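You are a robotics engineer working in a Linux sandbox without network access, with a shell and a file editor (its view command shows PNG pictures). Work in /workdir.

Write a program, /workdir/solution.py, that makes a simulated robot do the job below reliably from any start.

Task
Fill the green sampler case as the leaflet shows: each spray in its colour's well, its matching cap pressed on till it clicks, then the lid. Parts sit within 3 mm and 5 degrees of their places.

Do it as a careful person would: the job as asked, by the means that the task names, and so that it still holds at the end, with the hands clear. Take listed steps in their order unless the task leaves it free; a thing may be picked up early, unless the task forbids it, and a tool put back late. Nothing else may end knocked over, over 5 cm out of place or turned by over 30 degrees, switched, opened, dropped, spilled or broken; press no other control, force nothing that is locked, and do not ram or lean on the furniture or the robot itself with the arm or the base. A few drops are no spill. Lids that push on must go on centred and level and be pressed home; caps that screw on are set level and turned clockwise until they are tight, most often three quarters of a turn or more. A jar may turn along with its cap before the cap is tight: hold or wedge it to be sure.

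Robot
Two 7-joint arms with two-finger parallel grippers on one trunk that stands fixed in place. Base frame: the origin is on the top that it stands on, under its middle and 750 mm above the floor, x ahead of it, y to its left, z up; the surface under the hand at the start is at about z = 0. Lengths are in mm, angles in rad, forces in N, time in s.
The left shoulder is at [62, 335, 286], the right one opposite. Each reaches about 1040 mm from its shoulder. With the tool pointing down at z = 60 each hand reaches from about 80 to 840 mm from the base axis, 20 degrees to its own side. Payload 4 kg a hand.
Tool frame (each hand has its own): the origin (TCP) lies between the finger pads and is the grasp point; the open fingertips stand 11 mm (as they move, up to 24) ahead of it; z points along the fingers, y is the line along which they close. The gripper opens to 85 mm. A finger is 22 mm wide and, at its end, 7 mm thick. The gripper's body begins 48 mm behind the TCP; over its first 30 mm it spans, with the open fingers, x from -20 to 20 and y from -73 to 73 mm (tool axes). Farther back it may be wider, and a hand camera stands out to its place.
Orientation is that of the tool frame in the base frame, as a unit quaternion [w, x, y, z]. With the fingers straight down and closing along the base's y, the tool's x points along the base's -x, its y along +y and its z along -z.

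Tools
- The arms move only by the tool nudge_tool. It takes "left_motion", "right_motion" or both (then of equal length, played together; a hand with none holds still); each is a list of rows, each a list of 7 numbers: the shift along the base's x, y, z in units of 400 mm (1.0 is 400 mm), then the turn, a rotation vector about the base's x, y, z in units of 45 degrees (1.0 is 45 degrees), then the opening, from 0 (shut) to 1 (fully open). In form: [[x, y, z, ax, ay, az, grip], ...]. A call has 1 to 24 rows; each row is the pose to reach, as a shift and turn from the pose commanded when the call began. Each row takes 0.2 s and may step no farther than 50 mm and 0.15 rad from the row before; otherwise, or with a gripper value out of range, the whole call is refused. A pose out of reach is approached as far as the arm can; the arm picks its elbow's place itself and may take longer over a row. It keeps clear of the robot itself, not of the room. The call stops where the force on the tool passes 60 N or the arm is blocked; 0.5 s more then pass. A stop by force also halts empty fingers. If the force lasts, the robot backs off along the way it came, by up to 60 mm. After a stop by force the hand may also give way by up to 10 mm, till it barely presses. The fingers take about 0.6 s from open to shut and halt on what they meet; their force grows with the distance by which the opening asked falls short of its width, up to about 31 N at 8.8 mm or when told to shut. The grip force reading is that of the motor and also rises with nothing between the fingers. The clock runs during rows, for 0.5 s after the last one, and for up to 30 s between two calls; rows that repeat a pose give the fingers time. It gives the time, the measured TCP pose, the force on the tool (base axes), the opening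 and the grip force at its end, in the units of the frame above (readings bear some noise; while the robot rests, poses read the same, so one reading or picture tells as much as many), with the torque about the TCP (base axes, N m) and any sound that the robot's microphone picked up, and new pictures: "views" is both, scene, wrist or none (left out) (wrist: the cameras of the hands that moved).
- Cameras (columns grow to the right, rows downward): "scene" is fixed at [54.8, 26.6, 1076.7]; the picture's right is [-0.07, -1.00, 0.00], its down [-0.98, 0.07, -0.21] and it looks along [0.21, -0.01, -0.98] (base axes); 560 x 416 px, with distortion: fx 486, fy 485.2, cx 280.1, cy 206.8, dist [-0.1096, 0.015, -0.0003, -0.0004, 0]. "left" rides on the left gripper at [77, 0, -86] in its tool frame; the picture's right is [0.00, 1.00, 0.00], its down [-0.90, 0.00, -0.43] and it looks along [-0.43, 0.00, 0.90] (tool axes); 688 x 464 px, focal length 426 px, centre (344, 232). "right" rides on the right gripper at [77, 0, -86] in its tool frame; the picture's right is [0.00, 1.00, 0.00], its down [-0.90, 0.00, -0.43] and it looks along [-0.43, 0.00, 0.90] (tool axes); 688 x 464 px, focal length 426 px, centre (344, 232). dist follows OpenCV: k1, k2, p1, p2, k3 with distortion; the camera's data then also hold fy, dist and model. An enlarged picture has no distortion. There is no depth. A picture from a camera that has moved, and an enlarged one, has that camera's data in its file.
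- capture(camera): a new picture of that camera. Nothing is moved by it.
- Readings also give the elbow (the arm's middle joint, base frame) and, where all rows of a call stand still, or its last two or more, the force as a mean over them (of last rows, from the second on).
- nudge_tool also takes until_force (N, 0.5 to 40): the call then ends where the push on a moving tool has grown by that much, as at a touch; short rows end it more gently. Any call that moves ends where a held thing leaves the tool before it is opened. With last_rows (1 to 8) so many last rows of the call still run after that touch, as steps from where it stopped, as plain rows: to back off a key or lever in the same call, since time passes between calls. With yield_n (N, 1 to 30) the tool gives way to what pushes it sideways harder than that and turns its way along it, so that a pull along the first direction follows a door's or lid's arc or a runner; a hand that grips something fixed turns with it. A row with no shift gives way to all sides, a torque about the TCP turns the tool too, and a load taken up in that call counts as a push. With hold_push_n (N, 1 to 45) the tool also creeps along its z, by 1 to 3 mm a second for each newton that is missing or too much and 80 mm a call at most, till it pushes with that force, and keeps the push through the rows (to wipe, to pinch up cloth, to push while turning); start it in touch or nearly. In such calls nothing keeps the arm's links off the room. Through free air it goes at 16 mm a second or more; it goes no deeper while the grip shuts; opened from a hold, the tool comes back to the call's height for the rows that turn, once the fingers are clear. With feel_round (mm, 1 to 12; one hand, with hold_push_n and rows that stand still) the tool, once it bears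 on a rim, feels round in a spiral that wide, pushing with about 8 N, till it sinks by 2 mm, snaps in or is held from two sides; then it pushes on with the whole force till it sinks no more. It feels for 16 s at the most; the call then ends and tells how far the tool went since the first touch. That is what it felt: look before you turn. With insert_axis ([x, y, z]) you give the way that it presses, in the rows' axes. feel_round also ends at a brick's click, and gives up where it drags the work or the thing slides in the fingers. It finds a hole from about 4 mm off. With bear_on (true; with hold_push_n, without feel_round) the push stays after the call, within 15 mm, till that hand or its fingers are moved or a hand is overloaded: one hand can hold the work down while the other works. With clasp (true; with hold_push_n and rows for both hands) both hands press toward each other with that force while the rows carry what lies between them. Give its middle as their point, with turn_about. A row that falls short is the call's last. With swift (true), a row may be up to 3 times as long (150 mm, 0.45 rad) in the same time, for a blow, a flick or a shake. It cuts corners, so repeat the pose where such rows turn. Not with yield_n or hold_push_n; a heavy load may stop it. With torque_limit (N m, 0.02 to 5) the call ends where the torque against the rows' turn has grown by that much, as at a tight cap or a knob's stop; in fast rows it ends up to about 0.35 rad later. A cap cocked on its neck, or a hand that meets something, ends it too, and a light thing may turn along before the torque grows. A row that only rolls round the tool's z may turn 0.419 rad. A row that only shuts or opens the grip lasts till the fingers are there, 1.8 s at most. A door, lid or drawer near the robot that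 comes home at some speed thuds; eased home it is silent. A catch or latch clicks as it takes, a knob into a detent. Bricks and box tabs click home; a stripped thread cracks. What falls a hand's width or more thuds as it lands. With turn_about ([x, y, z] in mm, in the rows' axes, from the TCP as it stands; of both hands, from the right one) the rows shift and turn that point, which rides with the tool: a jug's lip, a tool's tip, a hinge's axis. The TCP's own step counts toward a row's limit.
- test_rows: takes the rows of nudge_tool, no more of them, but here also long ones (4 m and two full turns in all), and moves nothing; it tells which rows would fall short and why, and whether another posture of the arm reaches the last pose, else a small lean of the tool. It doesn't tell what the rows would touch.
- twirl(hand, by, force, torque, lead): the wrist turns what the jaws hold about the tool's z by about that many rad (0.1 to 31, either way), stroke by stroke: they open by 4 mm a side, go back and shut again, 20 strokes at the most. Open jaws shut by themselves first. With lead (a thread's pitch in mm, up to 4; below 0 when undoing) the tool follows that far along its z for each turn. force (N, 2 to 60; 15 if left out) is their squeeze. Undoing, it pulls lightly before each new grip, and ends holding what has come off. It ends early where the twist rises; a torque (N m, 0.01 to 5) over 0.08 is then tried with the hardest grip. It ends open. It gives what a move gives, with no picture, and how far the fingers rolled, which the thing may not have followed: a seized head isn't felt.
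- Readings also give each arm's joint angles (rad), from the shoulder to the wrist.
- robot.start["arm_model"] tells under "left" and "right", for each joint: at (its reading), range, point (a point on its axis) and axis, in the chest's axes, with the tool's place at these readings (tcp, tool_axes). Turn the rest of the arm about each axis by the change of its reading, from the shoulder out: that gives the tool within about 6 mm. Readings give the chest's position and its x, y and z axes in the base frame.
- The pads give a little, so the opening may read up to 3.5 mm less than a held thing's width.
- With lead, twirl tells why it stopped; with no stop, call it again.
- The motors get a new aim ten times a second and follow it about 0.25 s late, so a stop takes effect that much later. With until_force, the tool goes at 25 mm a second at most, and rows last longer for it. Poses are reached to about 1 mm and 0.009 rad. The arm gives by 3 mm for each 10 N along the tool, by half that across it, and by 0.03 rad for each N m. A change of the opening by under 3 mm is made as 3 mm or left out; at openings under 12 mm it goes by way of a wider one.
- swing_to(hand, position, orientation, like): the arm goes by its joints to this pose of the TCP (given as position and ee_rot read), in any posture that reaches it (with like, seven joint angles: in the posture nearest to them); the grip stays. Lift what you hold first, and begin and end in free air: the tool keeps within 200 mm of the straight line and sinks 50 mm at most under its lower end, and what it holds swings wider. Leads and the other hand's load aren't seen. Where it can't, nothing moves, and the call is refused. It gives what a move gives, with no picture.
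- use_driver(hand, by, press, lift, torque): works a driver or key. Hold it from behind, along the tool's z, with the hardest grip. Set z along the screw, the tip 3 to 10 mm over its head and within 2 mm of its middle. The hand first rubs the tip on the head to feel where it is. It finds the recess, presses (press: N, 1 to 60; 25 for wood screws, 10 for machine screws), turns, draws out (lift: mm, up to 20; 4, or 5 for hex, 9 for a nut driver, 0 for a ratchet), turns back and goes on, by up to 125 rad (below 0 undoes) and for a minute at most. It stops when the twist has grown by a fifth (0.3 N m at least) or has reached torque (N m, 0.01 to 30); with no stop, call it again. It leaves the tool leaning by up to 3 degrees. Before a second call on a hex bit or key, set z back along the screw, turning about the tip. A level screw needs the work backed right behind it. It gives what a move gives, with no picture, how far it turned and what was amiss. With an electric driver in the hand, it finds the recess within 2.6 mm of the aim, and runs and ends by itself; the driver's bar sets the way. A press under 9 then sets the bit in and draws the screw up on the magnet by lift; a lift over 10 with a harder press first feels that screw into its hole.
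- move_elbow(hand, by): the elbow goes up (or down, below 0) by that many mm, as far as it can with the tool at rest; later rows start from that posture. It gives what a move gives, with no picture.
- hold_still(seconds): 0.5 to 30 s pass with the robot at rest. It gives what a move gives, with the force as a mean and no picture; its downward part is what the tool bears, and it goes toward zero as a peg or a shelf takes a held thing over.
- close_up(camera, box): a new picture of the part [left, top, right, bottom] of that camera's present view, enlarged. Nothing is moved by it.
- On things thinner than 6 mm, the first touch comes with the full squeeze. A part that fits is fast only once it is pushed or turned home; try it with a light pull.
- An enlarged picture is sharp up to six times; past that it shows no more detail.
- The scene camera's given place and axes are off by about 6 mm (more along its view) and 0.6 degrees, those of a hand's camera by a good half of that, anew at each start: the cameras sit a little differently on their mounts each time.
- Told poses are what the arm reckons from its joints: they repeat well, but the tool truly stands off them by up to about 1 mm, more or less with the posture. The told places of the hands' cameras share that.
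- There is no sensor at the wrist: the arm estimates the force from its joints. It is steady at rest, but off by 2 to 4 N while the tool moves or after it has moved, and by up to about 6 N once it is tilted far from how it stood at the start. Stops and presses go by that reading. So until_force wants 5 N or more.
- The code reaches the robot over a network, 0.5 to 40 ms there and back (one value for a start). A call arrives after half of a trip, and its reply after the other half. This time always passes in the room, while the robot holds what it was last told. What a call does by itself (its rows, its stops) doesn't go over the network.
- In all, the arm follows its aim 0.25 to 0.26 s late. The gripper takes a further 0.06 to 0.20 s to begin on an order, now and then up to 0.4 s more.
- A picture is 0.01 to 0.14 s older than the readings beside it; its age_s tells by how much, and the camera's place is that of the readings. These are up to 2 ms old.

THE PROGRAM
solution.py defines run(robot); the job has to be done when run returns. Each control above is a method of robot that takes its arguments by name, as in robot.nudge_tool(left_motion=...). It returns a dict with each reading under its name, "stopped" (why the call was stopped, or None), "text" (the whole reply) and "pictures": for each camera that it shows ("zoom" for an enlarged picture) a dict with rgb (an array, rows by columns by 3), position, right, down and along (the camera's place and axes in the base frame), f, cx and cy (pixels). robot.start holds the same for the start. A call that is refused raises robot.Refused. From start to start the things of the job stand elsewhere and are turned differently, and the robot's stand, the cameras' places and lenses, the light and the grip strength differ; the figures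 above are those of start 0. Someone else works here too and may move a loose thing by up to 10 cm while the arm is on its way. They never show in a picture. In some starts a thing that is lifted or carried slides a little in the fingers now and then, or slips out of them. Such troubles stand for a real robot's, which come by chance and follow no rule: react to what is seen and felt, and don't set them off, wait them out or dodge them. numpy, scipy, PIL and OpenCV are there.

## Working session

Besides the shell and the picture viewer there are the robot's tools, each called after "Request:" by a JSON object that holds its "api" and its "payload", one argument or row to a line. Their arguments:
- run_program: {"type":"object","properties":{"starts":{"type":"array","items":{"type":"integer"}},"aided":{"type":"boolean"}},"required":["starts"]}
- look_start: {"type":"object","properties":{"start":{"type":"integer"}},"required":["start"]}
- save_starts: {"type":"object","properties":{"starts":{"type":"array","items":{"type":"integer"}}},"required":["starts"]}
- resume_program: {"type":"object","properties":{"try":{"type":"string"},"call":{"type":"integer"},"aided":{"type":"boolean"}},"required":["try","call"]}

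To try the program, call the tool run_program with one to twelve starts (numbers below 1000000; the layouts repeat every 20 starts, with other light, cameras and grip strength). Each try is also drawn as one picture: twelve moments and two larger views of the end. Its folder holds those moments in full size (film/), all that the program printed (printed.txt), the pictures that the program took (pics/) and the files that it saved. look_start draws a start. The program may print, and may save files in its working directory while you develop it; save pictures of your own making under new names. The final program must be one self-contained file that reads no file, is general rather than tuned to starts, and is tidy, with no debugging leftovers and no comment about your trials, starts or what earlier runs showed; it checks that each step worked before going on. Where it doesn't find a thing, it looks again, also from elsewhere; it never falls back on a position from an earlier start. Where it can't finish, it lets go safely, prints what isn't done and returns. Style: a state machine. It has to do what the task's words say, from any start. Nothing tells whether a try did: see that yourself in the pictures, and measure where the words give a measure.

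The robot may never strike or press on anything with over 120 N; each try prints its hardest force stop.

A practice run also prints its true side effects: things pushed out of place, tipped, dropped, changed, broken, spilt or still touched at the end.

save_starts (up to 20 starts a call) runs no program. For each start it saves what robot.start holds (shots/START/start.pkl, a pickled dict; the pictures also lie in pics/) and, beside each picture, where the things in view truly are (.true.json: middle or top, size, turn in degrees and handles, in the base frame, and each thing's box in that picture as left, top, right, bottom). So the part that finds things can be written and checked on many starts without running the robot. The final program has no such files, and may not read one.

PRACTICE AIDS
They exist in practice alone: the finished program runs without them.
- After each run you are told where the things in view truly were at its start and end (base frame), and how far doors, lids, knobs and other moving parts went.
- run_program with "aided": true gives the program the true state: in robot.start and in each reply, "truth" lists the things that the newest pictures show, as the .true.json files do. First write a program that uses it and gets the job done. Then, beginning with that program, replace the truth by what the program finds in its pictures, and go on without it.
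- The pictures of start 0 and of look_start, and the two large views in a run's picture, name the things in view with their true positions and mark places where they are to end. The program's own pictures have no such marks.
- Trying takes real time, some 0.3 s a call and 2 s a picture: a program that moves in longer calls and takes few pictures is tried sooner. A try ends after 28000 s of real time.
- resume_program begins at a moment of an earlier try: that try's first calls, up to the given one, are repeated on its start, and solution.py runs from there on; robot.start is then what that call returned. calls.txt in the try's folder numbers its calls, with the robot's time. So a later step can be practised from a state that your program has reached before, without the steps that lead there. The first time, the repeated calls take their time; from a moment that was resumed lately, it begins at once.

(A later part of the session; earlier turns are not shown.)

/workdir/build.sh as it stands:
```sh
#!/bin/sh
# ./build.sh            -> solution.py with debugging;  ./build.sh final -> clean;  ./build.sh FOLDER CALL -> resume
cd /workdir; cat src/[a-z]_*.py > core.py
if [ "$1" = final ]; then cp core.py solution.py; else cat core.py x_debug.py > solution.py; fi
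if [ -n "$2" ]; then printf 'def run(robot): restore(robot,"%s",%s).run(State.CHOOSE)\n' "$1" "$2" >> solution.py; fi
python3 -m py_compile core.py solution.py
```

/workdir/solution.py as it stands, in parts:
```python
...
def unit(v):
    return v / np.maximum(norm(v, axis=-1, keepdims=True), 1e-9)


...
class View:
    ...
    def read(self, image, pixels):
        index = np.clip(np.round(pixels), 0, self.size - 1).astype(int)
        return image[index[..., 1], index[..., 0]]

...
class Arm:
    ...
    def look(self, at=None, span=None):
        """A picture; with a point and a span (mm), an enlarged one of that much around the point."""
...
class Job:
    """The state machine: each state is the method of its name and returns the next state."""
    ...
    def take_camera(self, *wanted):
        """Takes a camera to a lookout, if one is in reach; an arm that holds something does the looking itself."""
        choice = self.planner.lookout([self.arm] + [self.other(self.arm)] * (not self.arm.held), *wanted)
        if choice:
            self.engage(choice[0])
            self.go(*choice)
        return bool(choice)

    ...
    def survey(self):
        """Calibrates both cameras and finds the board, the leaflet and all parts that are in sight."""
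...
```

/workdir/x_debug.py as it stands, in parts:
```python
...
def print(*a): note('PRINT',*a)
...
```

View /workdir/runs/044_start5/leaf.png

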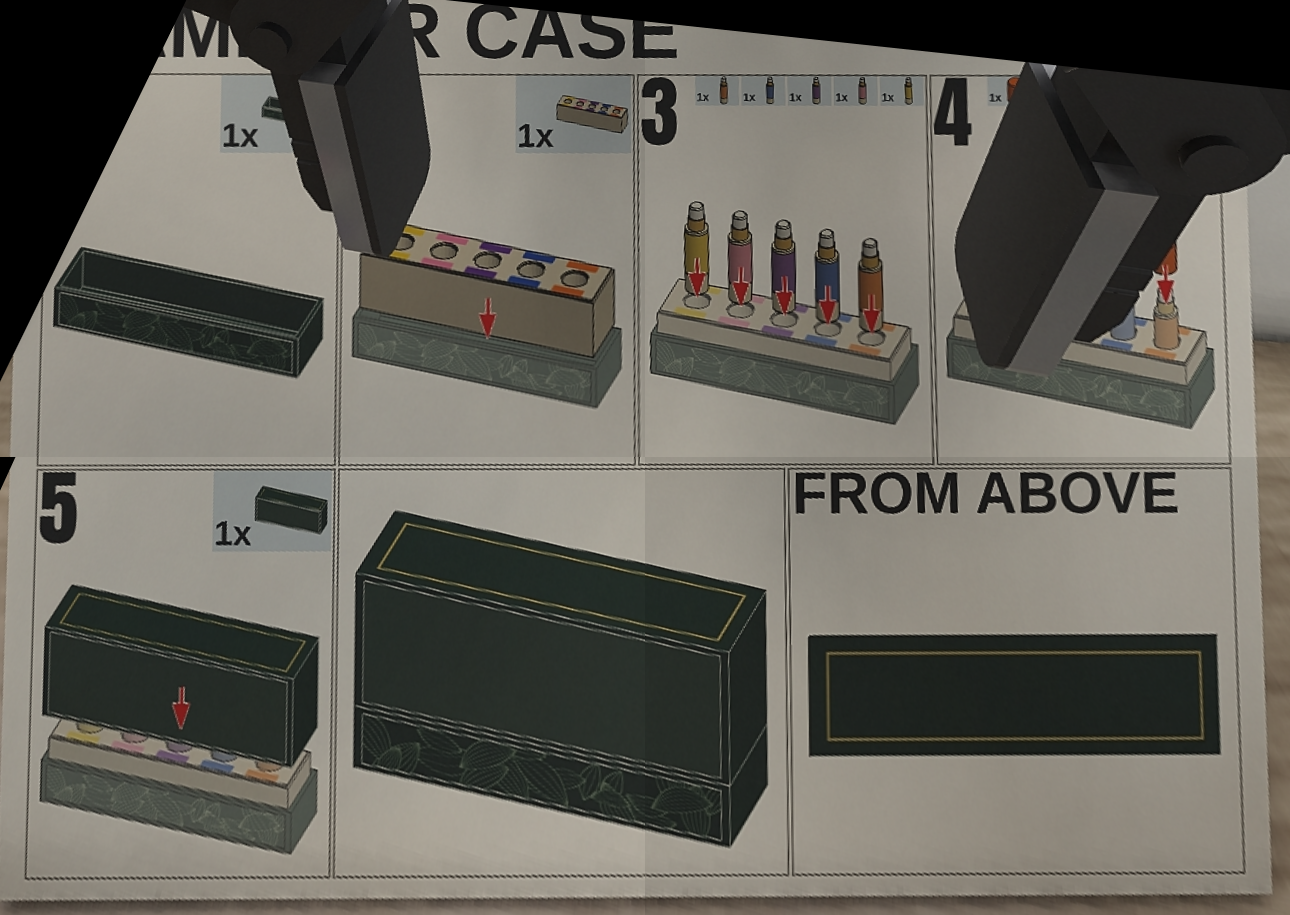

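```bash
cd /workdir && cat > x_leafview.py <<'E'
def run(robot):
    job=Job(robot); job.survey()
    sc=job.scene
    ims=[]
    for t in (sc.case,sc.lid,sc.insert):
      row=[]
      for s in (1,-1):
        n=s*t.frame[:3,1]
        offs=[unit(n+a*Z+b*t.frame[:3,0])*d for d in (260,320) for a in (0.8,1.2,1.7) for b in (0,0.3,-0.3)]
        ok=job.take_camera(t.place,offs)
        v=job.arm.look(t.place,170)
        im=cv2.resize(np.clip(v.rgb[...,::-1]*1.5,0,255).astype(np.uint8),(688,464))
        cv2.putText(im,f'{t.name} from {np.round(n,2)} {ok}',(5,20),0,0.6,(0,0,255),2)
        row.append(im)
      ims.append(np.hstack(row))
    cv2.imwrite('sides.png',np.vstack(ims))
E
./build.sh final; cat x_leafview.py >> solution.py
```

```text
(no output)
```

Request:
{"api": "run_program", "payload": {
  "starts": [0]
}}

```text
start 0: the program ran to its end; ended at 128 s after 43 calls; force stops 0; side effects: none; picture: runs/045_start0/film.png
truly, at the start (base frame, mm): sampler case middle [284.0, 73.0, 25.0], turned -162.0 degrees; foam insert middle [469.0, 359.0, 32.0], turned -129.0 degrees; sampler lid middle [417.0, -188.0, 44.0], turned -90.0 degrees; yellow sample spray middle [275.0, 202.0, 44.0], turned -90.0 degrees; pink sample spray middle [274.0, 346.0, 44.0], turned -90.0 degrees; purple sample spray middle [275.0, 154.0, 44.0], turned -90.0 degrees; blue sample spray middle [274.0, 298.0, 44.0], turned -90.0 degrees; orange sample spray middle [275.0, 250.0, 44.0], turned -90.0 degrees; yellow spray cap middle [361.0, -80.0, 18.0], turned -169.0 degrees; pink spray cap middle [226.0, -283.0, 18.0], turned 167.0 degrees; purple spray cap middle [175.0, -137.0, 8.0], turned -166.0 degrees; blue spray cap middle [364.0, -289.0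, 18.0], turned -174.0 degrees; orange spray cap middle [177.0, -55.0, 9.0], turned 172.0 degrees; sampler leaflet middle [622.0, 0.0, 133.0], turned -87.0 degrees; sampler kit board middle [333.0, 46.0, 11.0], turned -90.0 degrees
truly, at the end (base frame, mm): sampler case middle [284.0, 73.0, 25.0], turned -162.0 degrees; foam insert middle [469.0, 359.0, 32.0], turned -129.0 degrees; sampler lid middle [417.0, -188.0, 44.0], turned -90.0 degrees; yellow sample spray middle [275.0, 202.0, 44.0], turned -90.0 degrees; pink sample spray middle [274.0, 346.0, 44.0], turned -90.0 degrees; purple sample spray middle [275.0, 154.0, 44.0], turned -90.0 degrees; blue sample spray middle [274.0, 298.0, 44.0], turned -90.0 degrees; orange sample spray middle [275.0, 250.0, 44.0], turned -90.0 degrees; yellow spray cap middle [361.0, -80.0, 18.0], turned -169.0 degrees; pink spray cap middle [226.0, -283.0, 18.0], turned 167.0 degrees; purple spray cap middle [175.0, -137.0, 8.0], turned -166.0 degrees; blue spray cap middle [364.0, -289.0, 18.0], turned -174.0 degrees; orange spray cap middle [177.0, -55.0, 9.0], turned 172.0 degrees; sampler kit board middle [333.0, 46.0, 11.0], turned -90.0 degrees; sampler leaflet middle [622.0, 0.0, 133.0], turned -87.0 degrees
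```

View /workdir/runs/045_start0/sides.png

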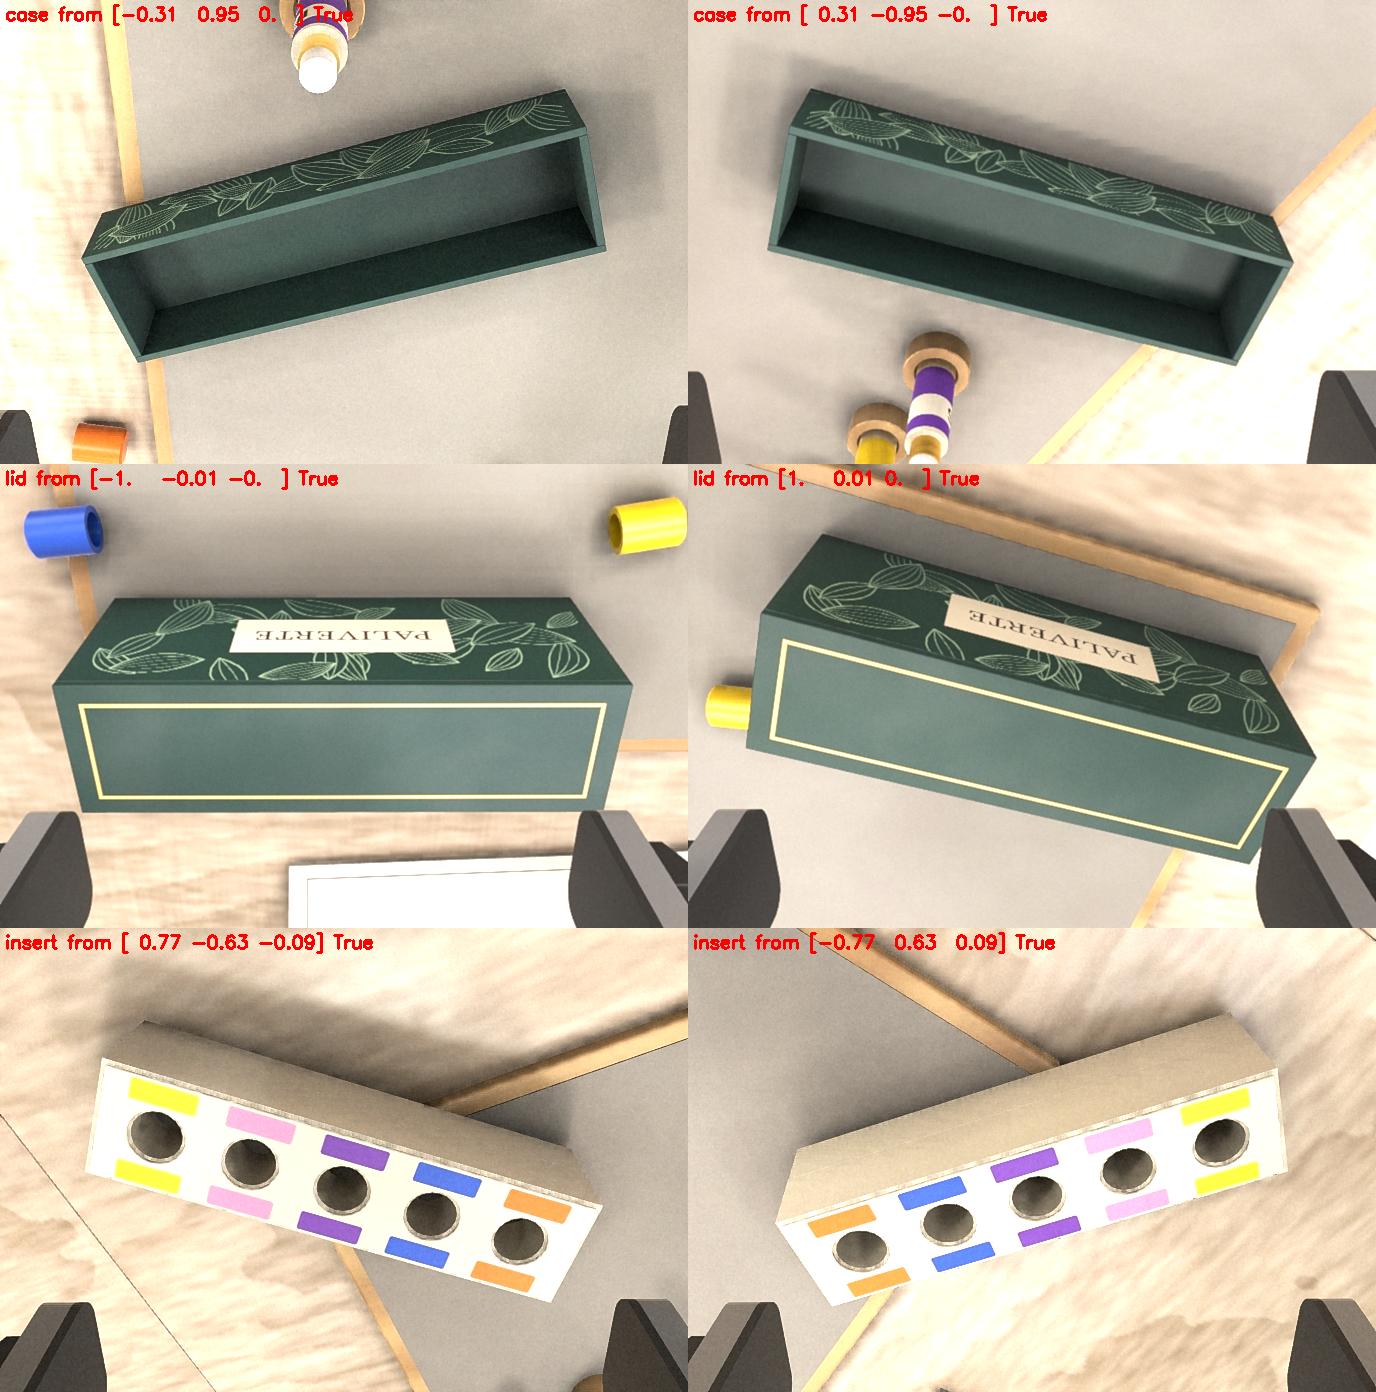

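```bash
cd /workdir && python3 - <<'E'
import re,glob,ast,collections
for f in sorted(glob.glob('src/*.py')):
    s=open(f).read()
    t=re.sub(r'\n{4,}','\n\n\n',s)
    t=t.lstrip('\n') if not f.endswith('a_base.py') else t
    if not f.endswith('a_base.py'): t='\n\n'+t
    t=t.rstrip('\n')+'\n'
    open(f,'w').write(t)
E
./build.sh final; python3 - <<'E'
import re,ast,collections
s=open('/workdir/solution.py').read()
tree=ast.parse(s)
names=set()
for n in ast.walk(tree):
    if isinstance(n,(ast.FunctionDef,ast.ClassDef)): names.add(n.name)
    if isinstance(n,ast.Name) and isinstance(n.ctx,ast.Store): names.add(n.id)
    if isinstance(n,ast.Attribute) and isinstance(n.ctx,ast.Store): names.add(n.attr)
    if isinstance(n,ast.arg): names.add(n.arg)
    if isinstance(n,ast.Import): names|={a.asname or a.name for a in n.names}
for n in sorted(names):
    c=len(re.findall(r'\b'+re.escape(n)+r'\b',s))
    if c<2: print('once',n)
# unused args / locals
for fn in ast.walk(tree):
    if isinstance(fn,ast.FunctionDef):
        used={n.id for n in ast.walk(fn) if isinstance(n,ast.Name) and isinstance(n.ctx,ast.Load)}
        for a in fn.args.args:
            if a.arg not in used and a.arg!='self' and not a.arg.startswith('_'): print('unused arg',fn.name,a.arg)
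        for n in ast.walk(fn):
            if isinstance(n,ast.Name) and isinstance(n.ctx,ast.Store) and n.id not in used and n.id!='_': print('unused local',fn.name,n.id)
L=s.split('\n'); print(len(L), collections.Counter((len(l)>120,len(l)>130,len(l)>140) for l in L))
E
python3 -m pyflakes solution.py 2>&1 | head; awk 'length>120{print FILENAME":"FNR": "length}' src/*.py | wc -l
```

```text
once _frame
once _gap
once _view
once choose
once finish
once give_up
once inspect
once pick
once pixel_size
once recover
once review
once search
once survey
once verify
unused arg guesses views
unused arg guesses board
unused arg guesses views
unused arg guesses board
unused arg solid frame
unused arg guesses board
2021 Counter({(False, False, False): 1977, (True, False, False): 35, (True, True, False): 7, (True, True, True): 2})
python3.13: No module named pyflakes
44
```

```bash
cd /workdir && grep -l pixel_size *.py; awk 'length>120{print FILENAME":"FNR":"$0}' src/*.py
```

```text
core.py
solution.py
src/b_parts.py:21:           ((11, tip - 38), (11, tip - 3), (10, tip - 1), (8, tip), (-8, tip), (-10, tip - 1), (-11, tip - 3), (-11, tip - 38))]
src/b_parts.py:31:    rim = [(x, tip - 1) for x in (-7, -3.5, 0, 3.5, 7)] + [(x, tip - z) for x in (-10, 10) for z in (1, 4, 7, 11, 15, 20, 25, 31, 37)]
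src/c_fit.py:86:        return ~np.any([np.zeros(points.shape[:-1], bool)] + [solid.blocks(points, self.eye) for solid in self.blockers], 0)
src/c_fit.py:221:        step, found = settle(data[:, :6], data, reach, np.r_[slack[:3], np.radians(slack[3:])], difference(start, frame))
src/d_things.py:115:                                     (4, 0.3, 4, 0.4, 6, 0.6), self.held_reaches if tried else self.held_reaches[-2:] * 2)
src/d_things.py:116:            if share > self.held_share and seen > 25 and share - sizes[i] / 100 > best[1] and self.shows_in(view, frame):
src/d_things.py:206:        ((-185, -130, -70), (38, 101), -1), ((-205, -53, 101, 206), (60, 80), -1), ((-150, -50, 50, 150), (8, -12), -1))])
src/d_things.py:262:    probes = np.vstack([probes_at(grid((32 * (i - 2) - 6, 32 * (i - 2) + 6), (-15, 15), (23,)), i, 1) for i in range(5)])
src/d_things.py:306:        edges = [flanks(5.85, 18, 25.5, eye, GOLD), flanks(5, 27, 33.5, eye, ANY), rim(5, 34.2, eye, ANY, (1, 0), (1, 1)),
src/d_things.py:314:        return [Solid(self.frame @ shift(z=-9), (16, 16, 52), True), Solid(self.frame @ shift(z=26), (11.7, 11.7, 18), True)]
src/d_things.py:362:        inside, outside = (view.read(rgb, view.project(apply(frame, radius * circle(96) - 11 * Z))).reshape(12, 8, 3).mean(1)
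src/d_things.py:369:        facing, away = (fit(self.edges, frame, [view], self.slack, (1, 0.6, 0.4))[0] for frame in (facing, facing @ turn(X, 180)))
src/e_arm.py:42:        return np.c_[first, bend, last], np.c_[first - np.copysign(np.pi, first), -bend, last - np.copysign(np.pi, last)]
src/e_arm.py:100:        return [Solid(along((a + b) / 2, b - a), np.add((d, d, norm(b - a) + 80), 2 * margin), True) for a, b, d in links]
src/e_arm.py:313:            for (a, at_a), (b, at_b) in sorted(itertools.product(exits, entries), key=lambda ends: ends[0][0][2, 3] + ends[1][0][2, 3]):
src/e_arm.py:316:            hubs = [self.model.posture(station(self, 380, 250, z, yaw))[0] for z in (330, 480) for yaw in (0, 100, -100)]
src/e_arm.py:318:            hubs = start + (end - start) * self.dice.uniform(0.2, 0.8, (120, 1)) + self.dice.normal(0, 0.2 + 0.2 * tries, (120, 7))
src/e_arm.py:340:        for shifts in ([0 * Z, 40 * Z, 100 * Z, 180 * Z, 100 * middle, 200 * middle], cone(70, 60, 8) + cone(130, 60, 8)):
src/e_arm.py:342:            reached = [(end, self.straight_way([frame, end], solids, joints)) for end in ends[clearance(self.balls(), ends, solids) > 40]]
src/e_arm.py:400:        return self.view(self.link.call("close_up", camera=self.name, box=box)["pictures"]["zoom"] if box else self.snap())
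src/f_scene.py:51:        frame, share, merit = max((thing.refine(guess, views, slack) for guess in guesses or [thing.frame]), key=lambda found: found[2])
src/f_scene.py:75:        cost = np.where((np.ptp(floors, axis=1) == 0) & (room > 25), norm(frames[:, :3, 3] - near, axis=1) - 4 * room, np.inf)
src/g_steps.py:56:        return [(hold @ shift(z=-3) @ turn(Y, lean), abs(lean) / 30) for hold, _ in self.holds() for lean in (15, -15, 30, -30)]
src/g_steps.py:66:        way = [goal @ shift(x, y, z) @ shift(*pivot) @ turn(Y, pitch) @ turn(X, roll) @ inv(shift(*pivot)) @ inv(arm.grip)
src/g_steps.py:68:        return not arm.follow(through([arm.aim] + way, stride=1.5, degrees=1.5), 1, free=False, until_force=force)["stopped"]
src/g_steps.py:104:        stages = ((-3, 0, 33, 3.5, 0), (-3, 0, 23.5, 3.5, 0), (1.5, 0, 23.5, 3.5, 0), (3, 0, 23.5, 0, 0), (3, 0, 20, 0, 0))
src/g_steps.py:117:        return [(from_above(-4, 16), 0.0)] + [(slanted(self.thing, lean, camera_up, -4), lean / 30 + 0.8 * (not camera_up))
src/g_steps.py:163:        self.lead(arm, goal, pivot, ((0, 0, 15, -10, 0), (-2.5, 0, 12, -10, 0), (-2.5, 0, 6, -10, 0), (0, 0, 5, 0, 0), (0, 0, 1.5, 0, 0)), 7)
src/h_plan.py:15:        self.idle = {arm: other.model.solids(other.model.posture(other.parking)[0], 15) for arm, other in zip(arms, arms[::-1])}
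src/h_plan.py:20:        """How awkward and tight each pose is (inf if it can't be taken); where the fingers close, with the way down to it."""
src/h_plan.py:33:            if (np.isfinite(cost) and arm.model.trace(joints, between(frames[i], moved(frames[i], (110 if closed else 10) * Z)))
src/h_plan.py:35:                failures = sum(other is arm and norm(difference(frame, frames[i]) * (1, 1, 1, 60, 60, 60)) < 25 for other, frame in self.shunned)
src/h_plan.py:46:        costs = self.rate(arm, np.array(goals) @ hold, width + RELEASE / 3, self.scene.obstacles(step.thing, step.base), width)
src/h_plan.py:55:            plans += [Plan(extra + row.min(), arm, aspects[np.argmin(row)], hold, None) for hold, extra, row in zip(holds, extras, costs)]
src/h_plan.py:59:        """How to take a step's thing: straight to its place, else to a rest from which it can go there, else into the open."""
src/h_plan.py:71:        for holds, dearest, stranded in ((step.handling_holds, self.AWKWARD, np.inf), (step.clearing_holds, np.inf, 9.0)):
src/h_plan.py:76:                costs += np.minimum(np.min([cost + self.taking(step, arm, rests, hold) for arm, hold, cost in placing], 0), stranded)
src/h_plan.py:103:        aims = np.reshape([along(point + offset, -offset) @ spin for offset in offsets for spin in spins(30)], (-1, 4, 4))
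src/i_job.py:46:        solids = self.scene.obstacles() if self.scene.leaflet.seen else FIXTURES + [Solid(shift(620, 0, 135), (340, 700, 270))]
src/i_job.py:61:        """Goes straight down till just short of a pose; if the hand or its load meets something, that pose is shunned."""
src/i_job.py:106:        """An enlarged picture of a thing above some height, from the first choice of offsets that hides little of it."""
src/i_job.py:213:                [offset for offset in cone(distance, slant, 36) if abs(unit(offset * (1, 1, 0)) @ cap.frame[:3, 2]) > least]
src/i_job.py:318:                if thing not in scene.packed + [self.arm.held] and not scene.see(thing, [view.among(scene.screens(thing))]):
src/i_job.py:343:        print("Not in place: " + (", ".join(step.thing.name for step in self.steps if not step.done) or "nothing") + ".")
```

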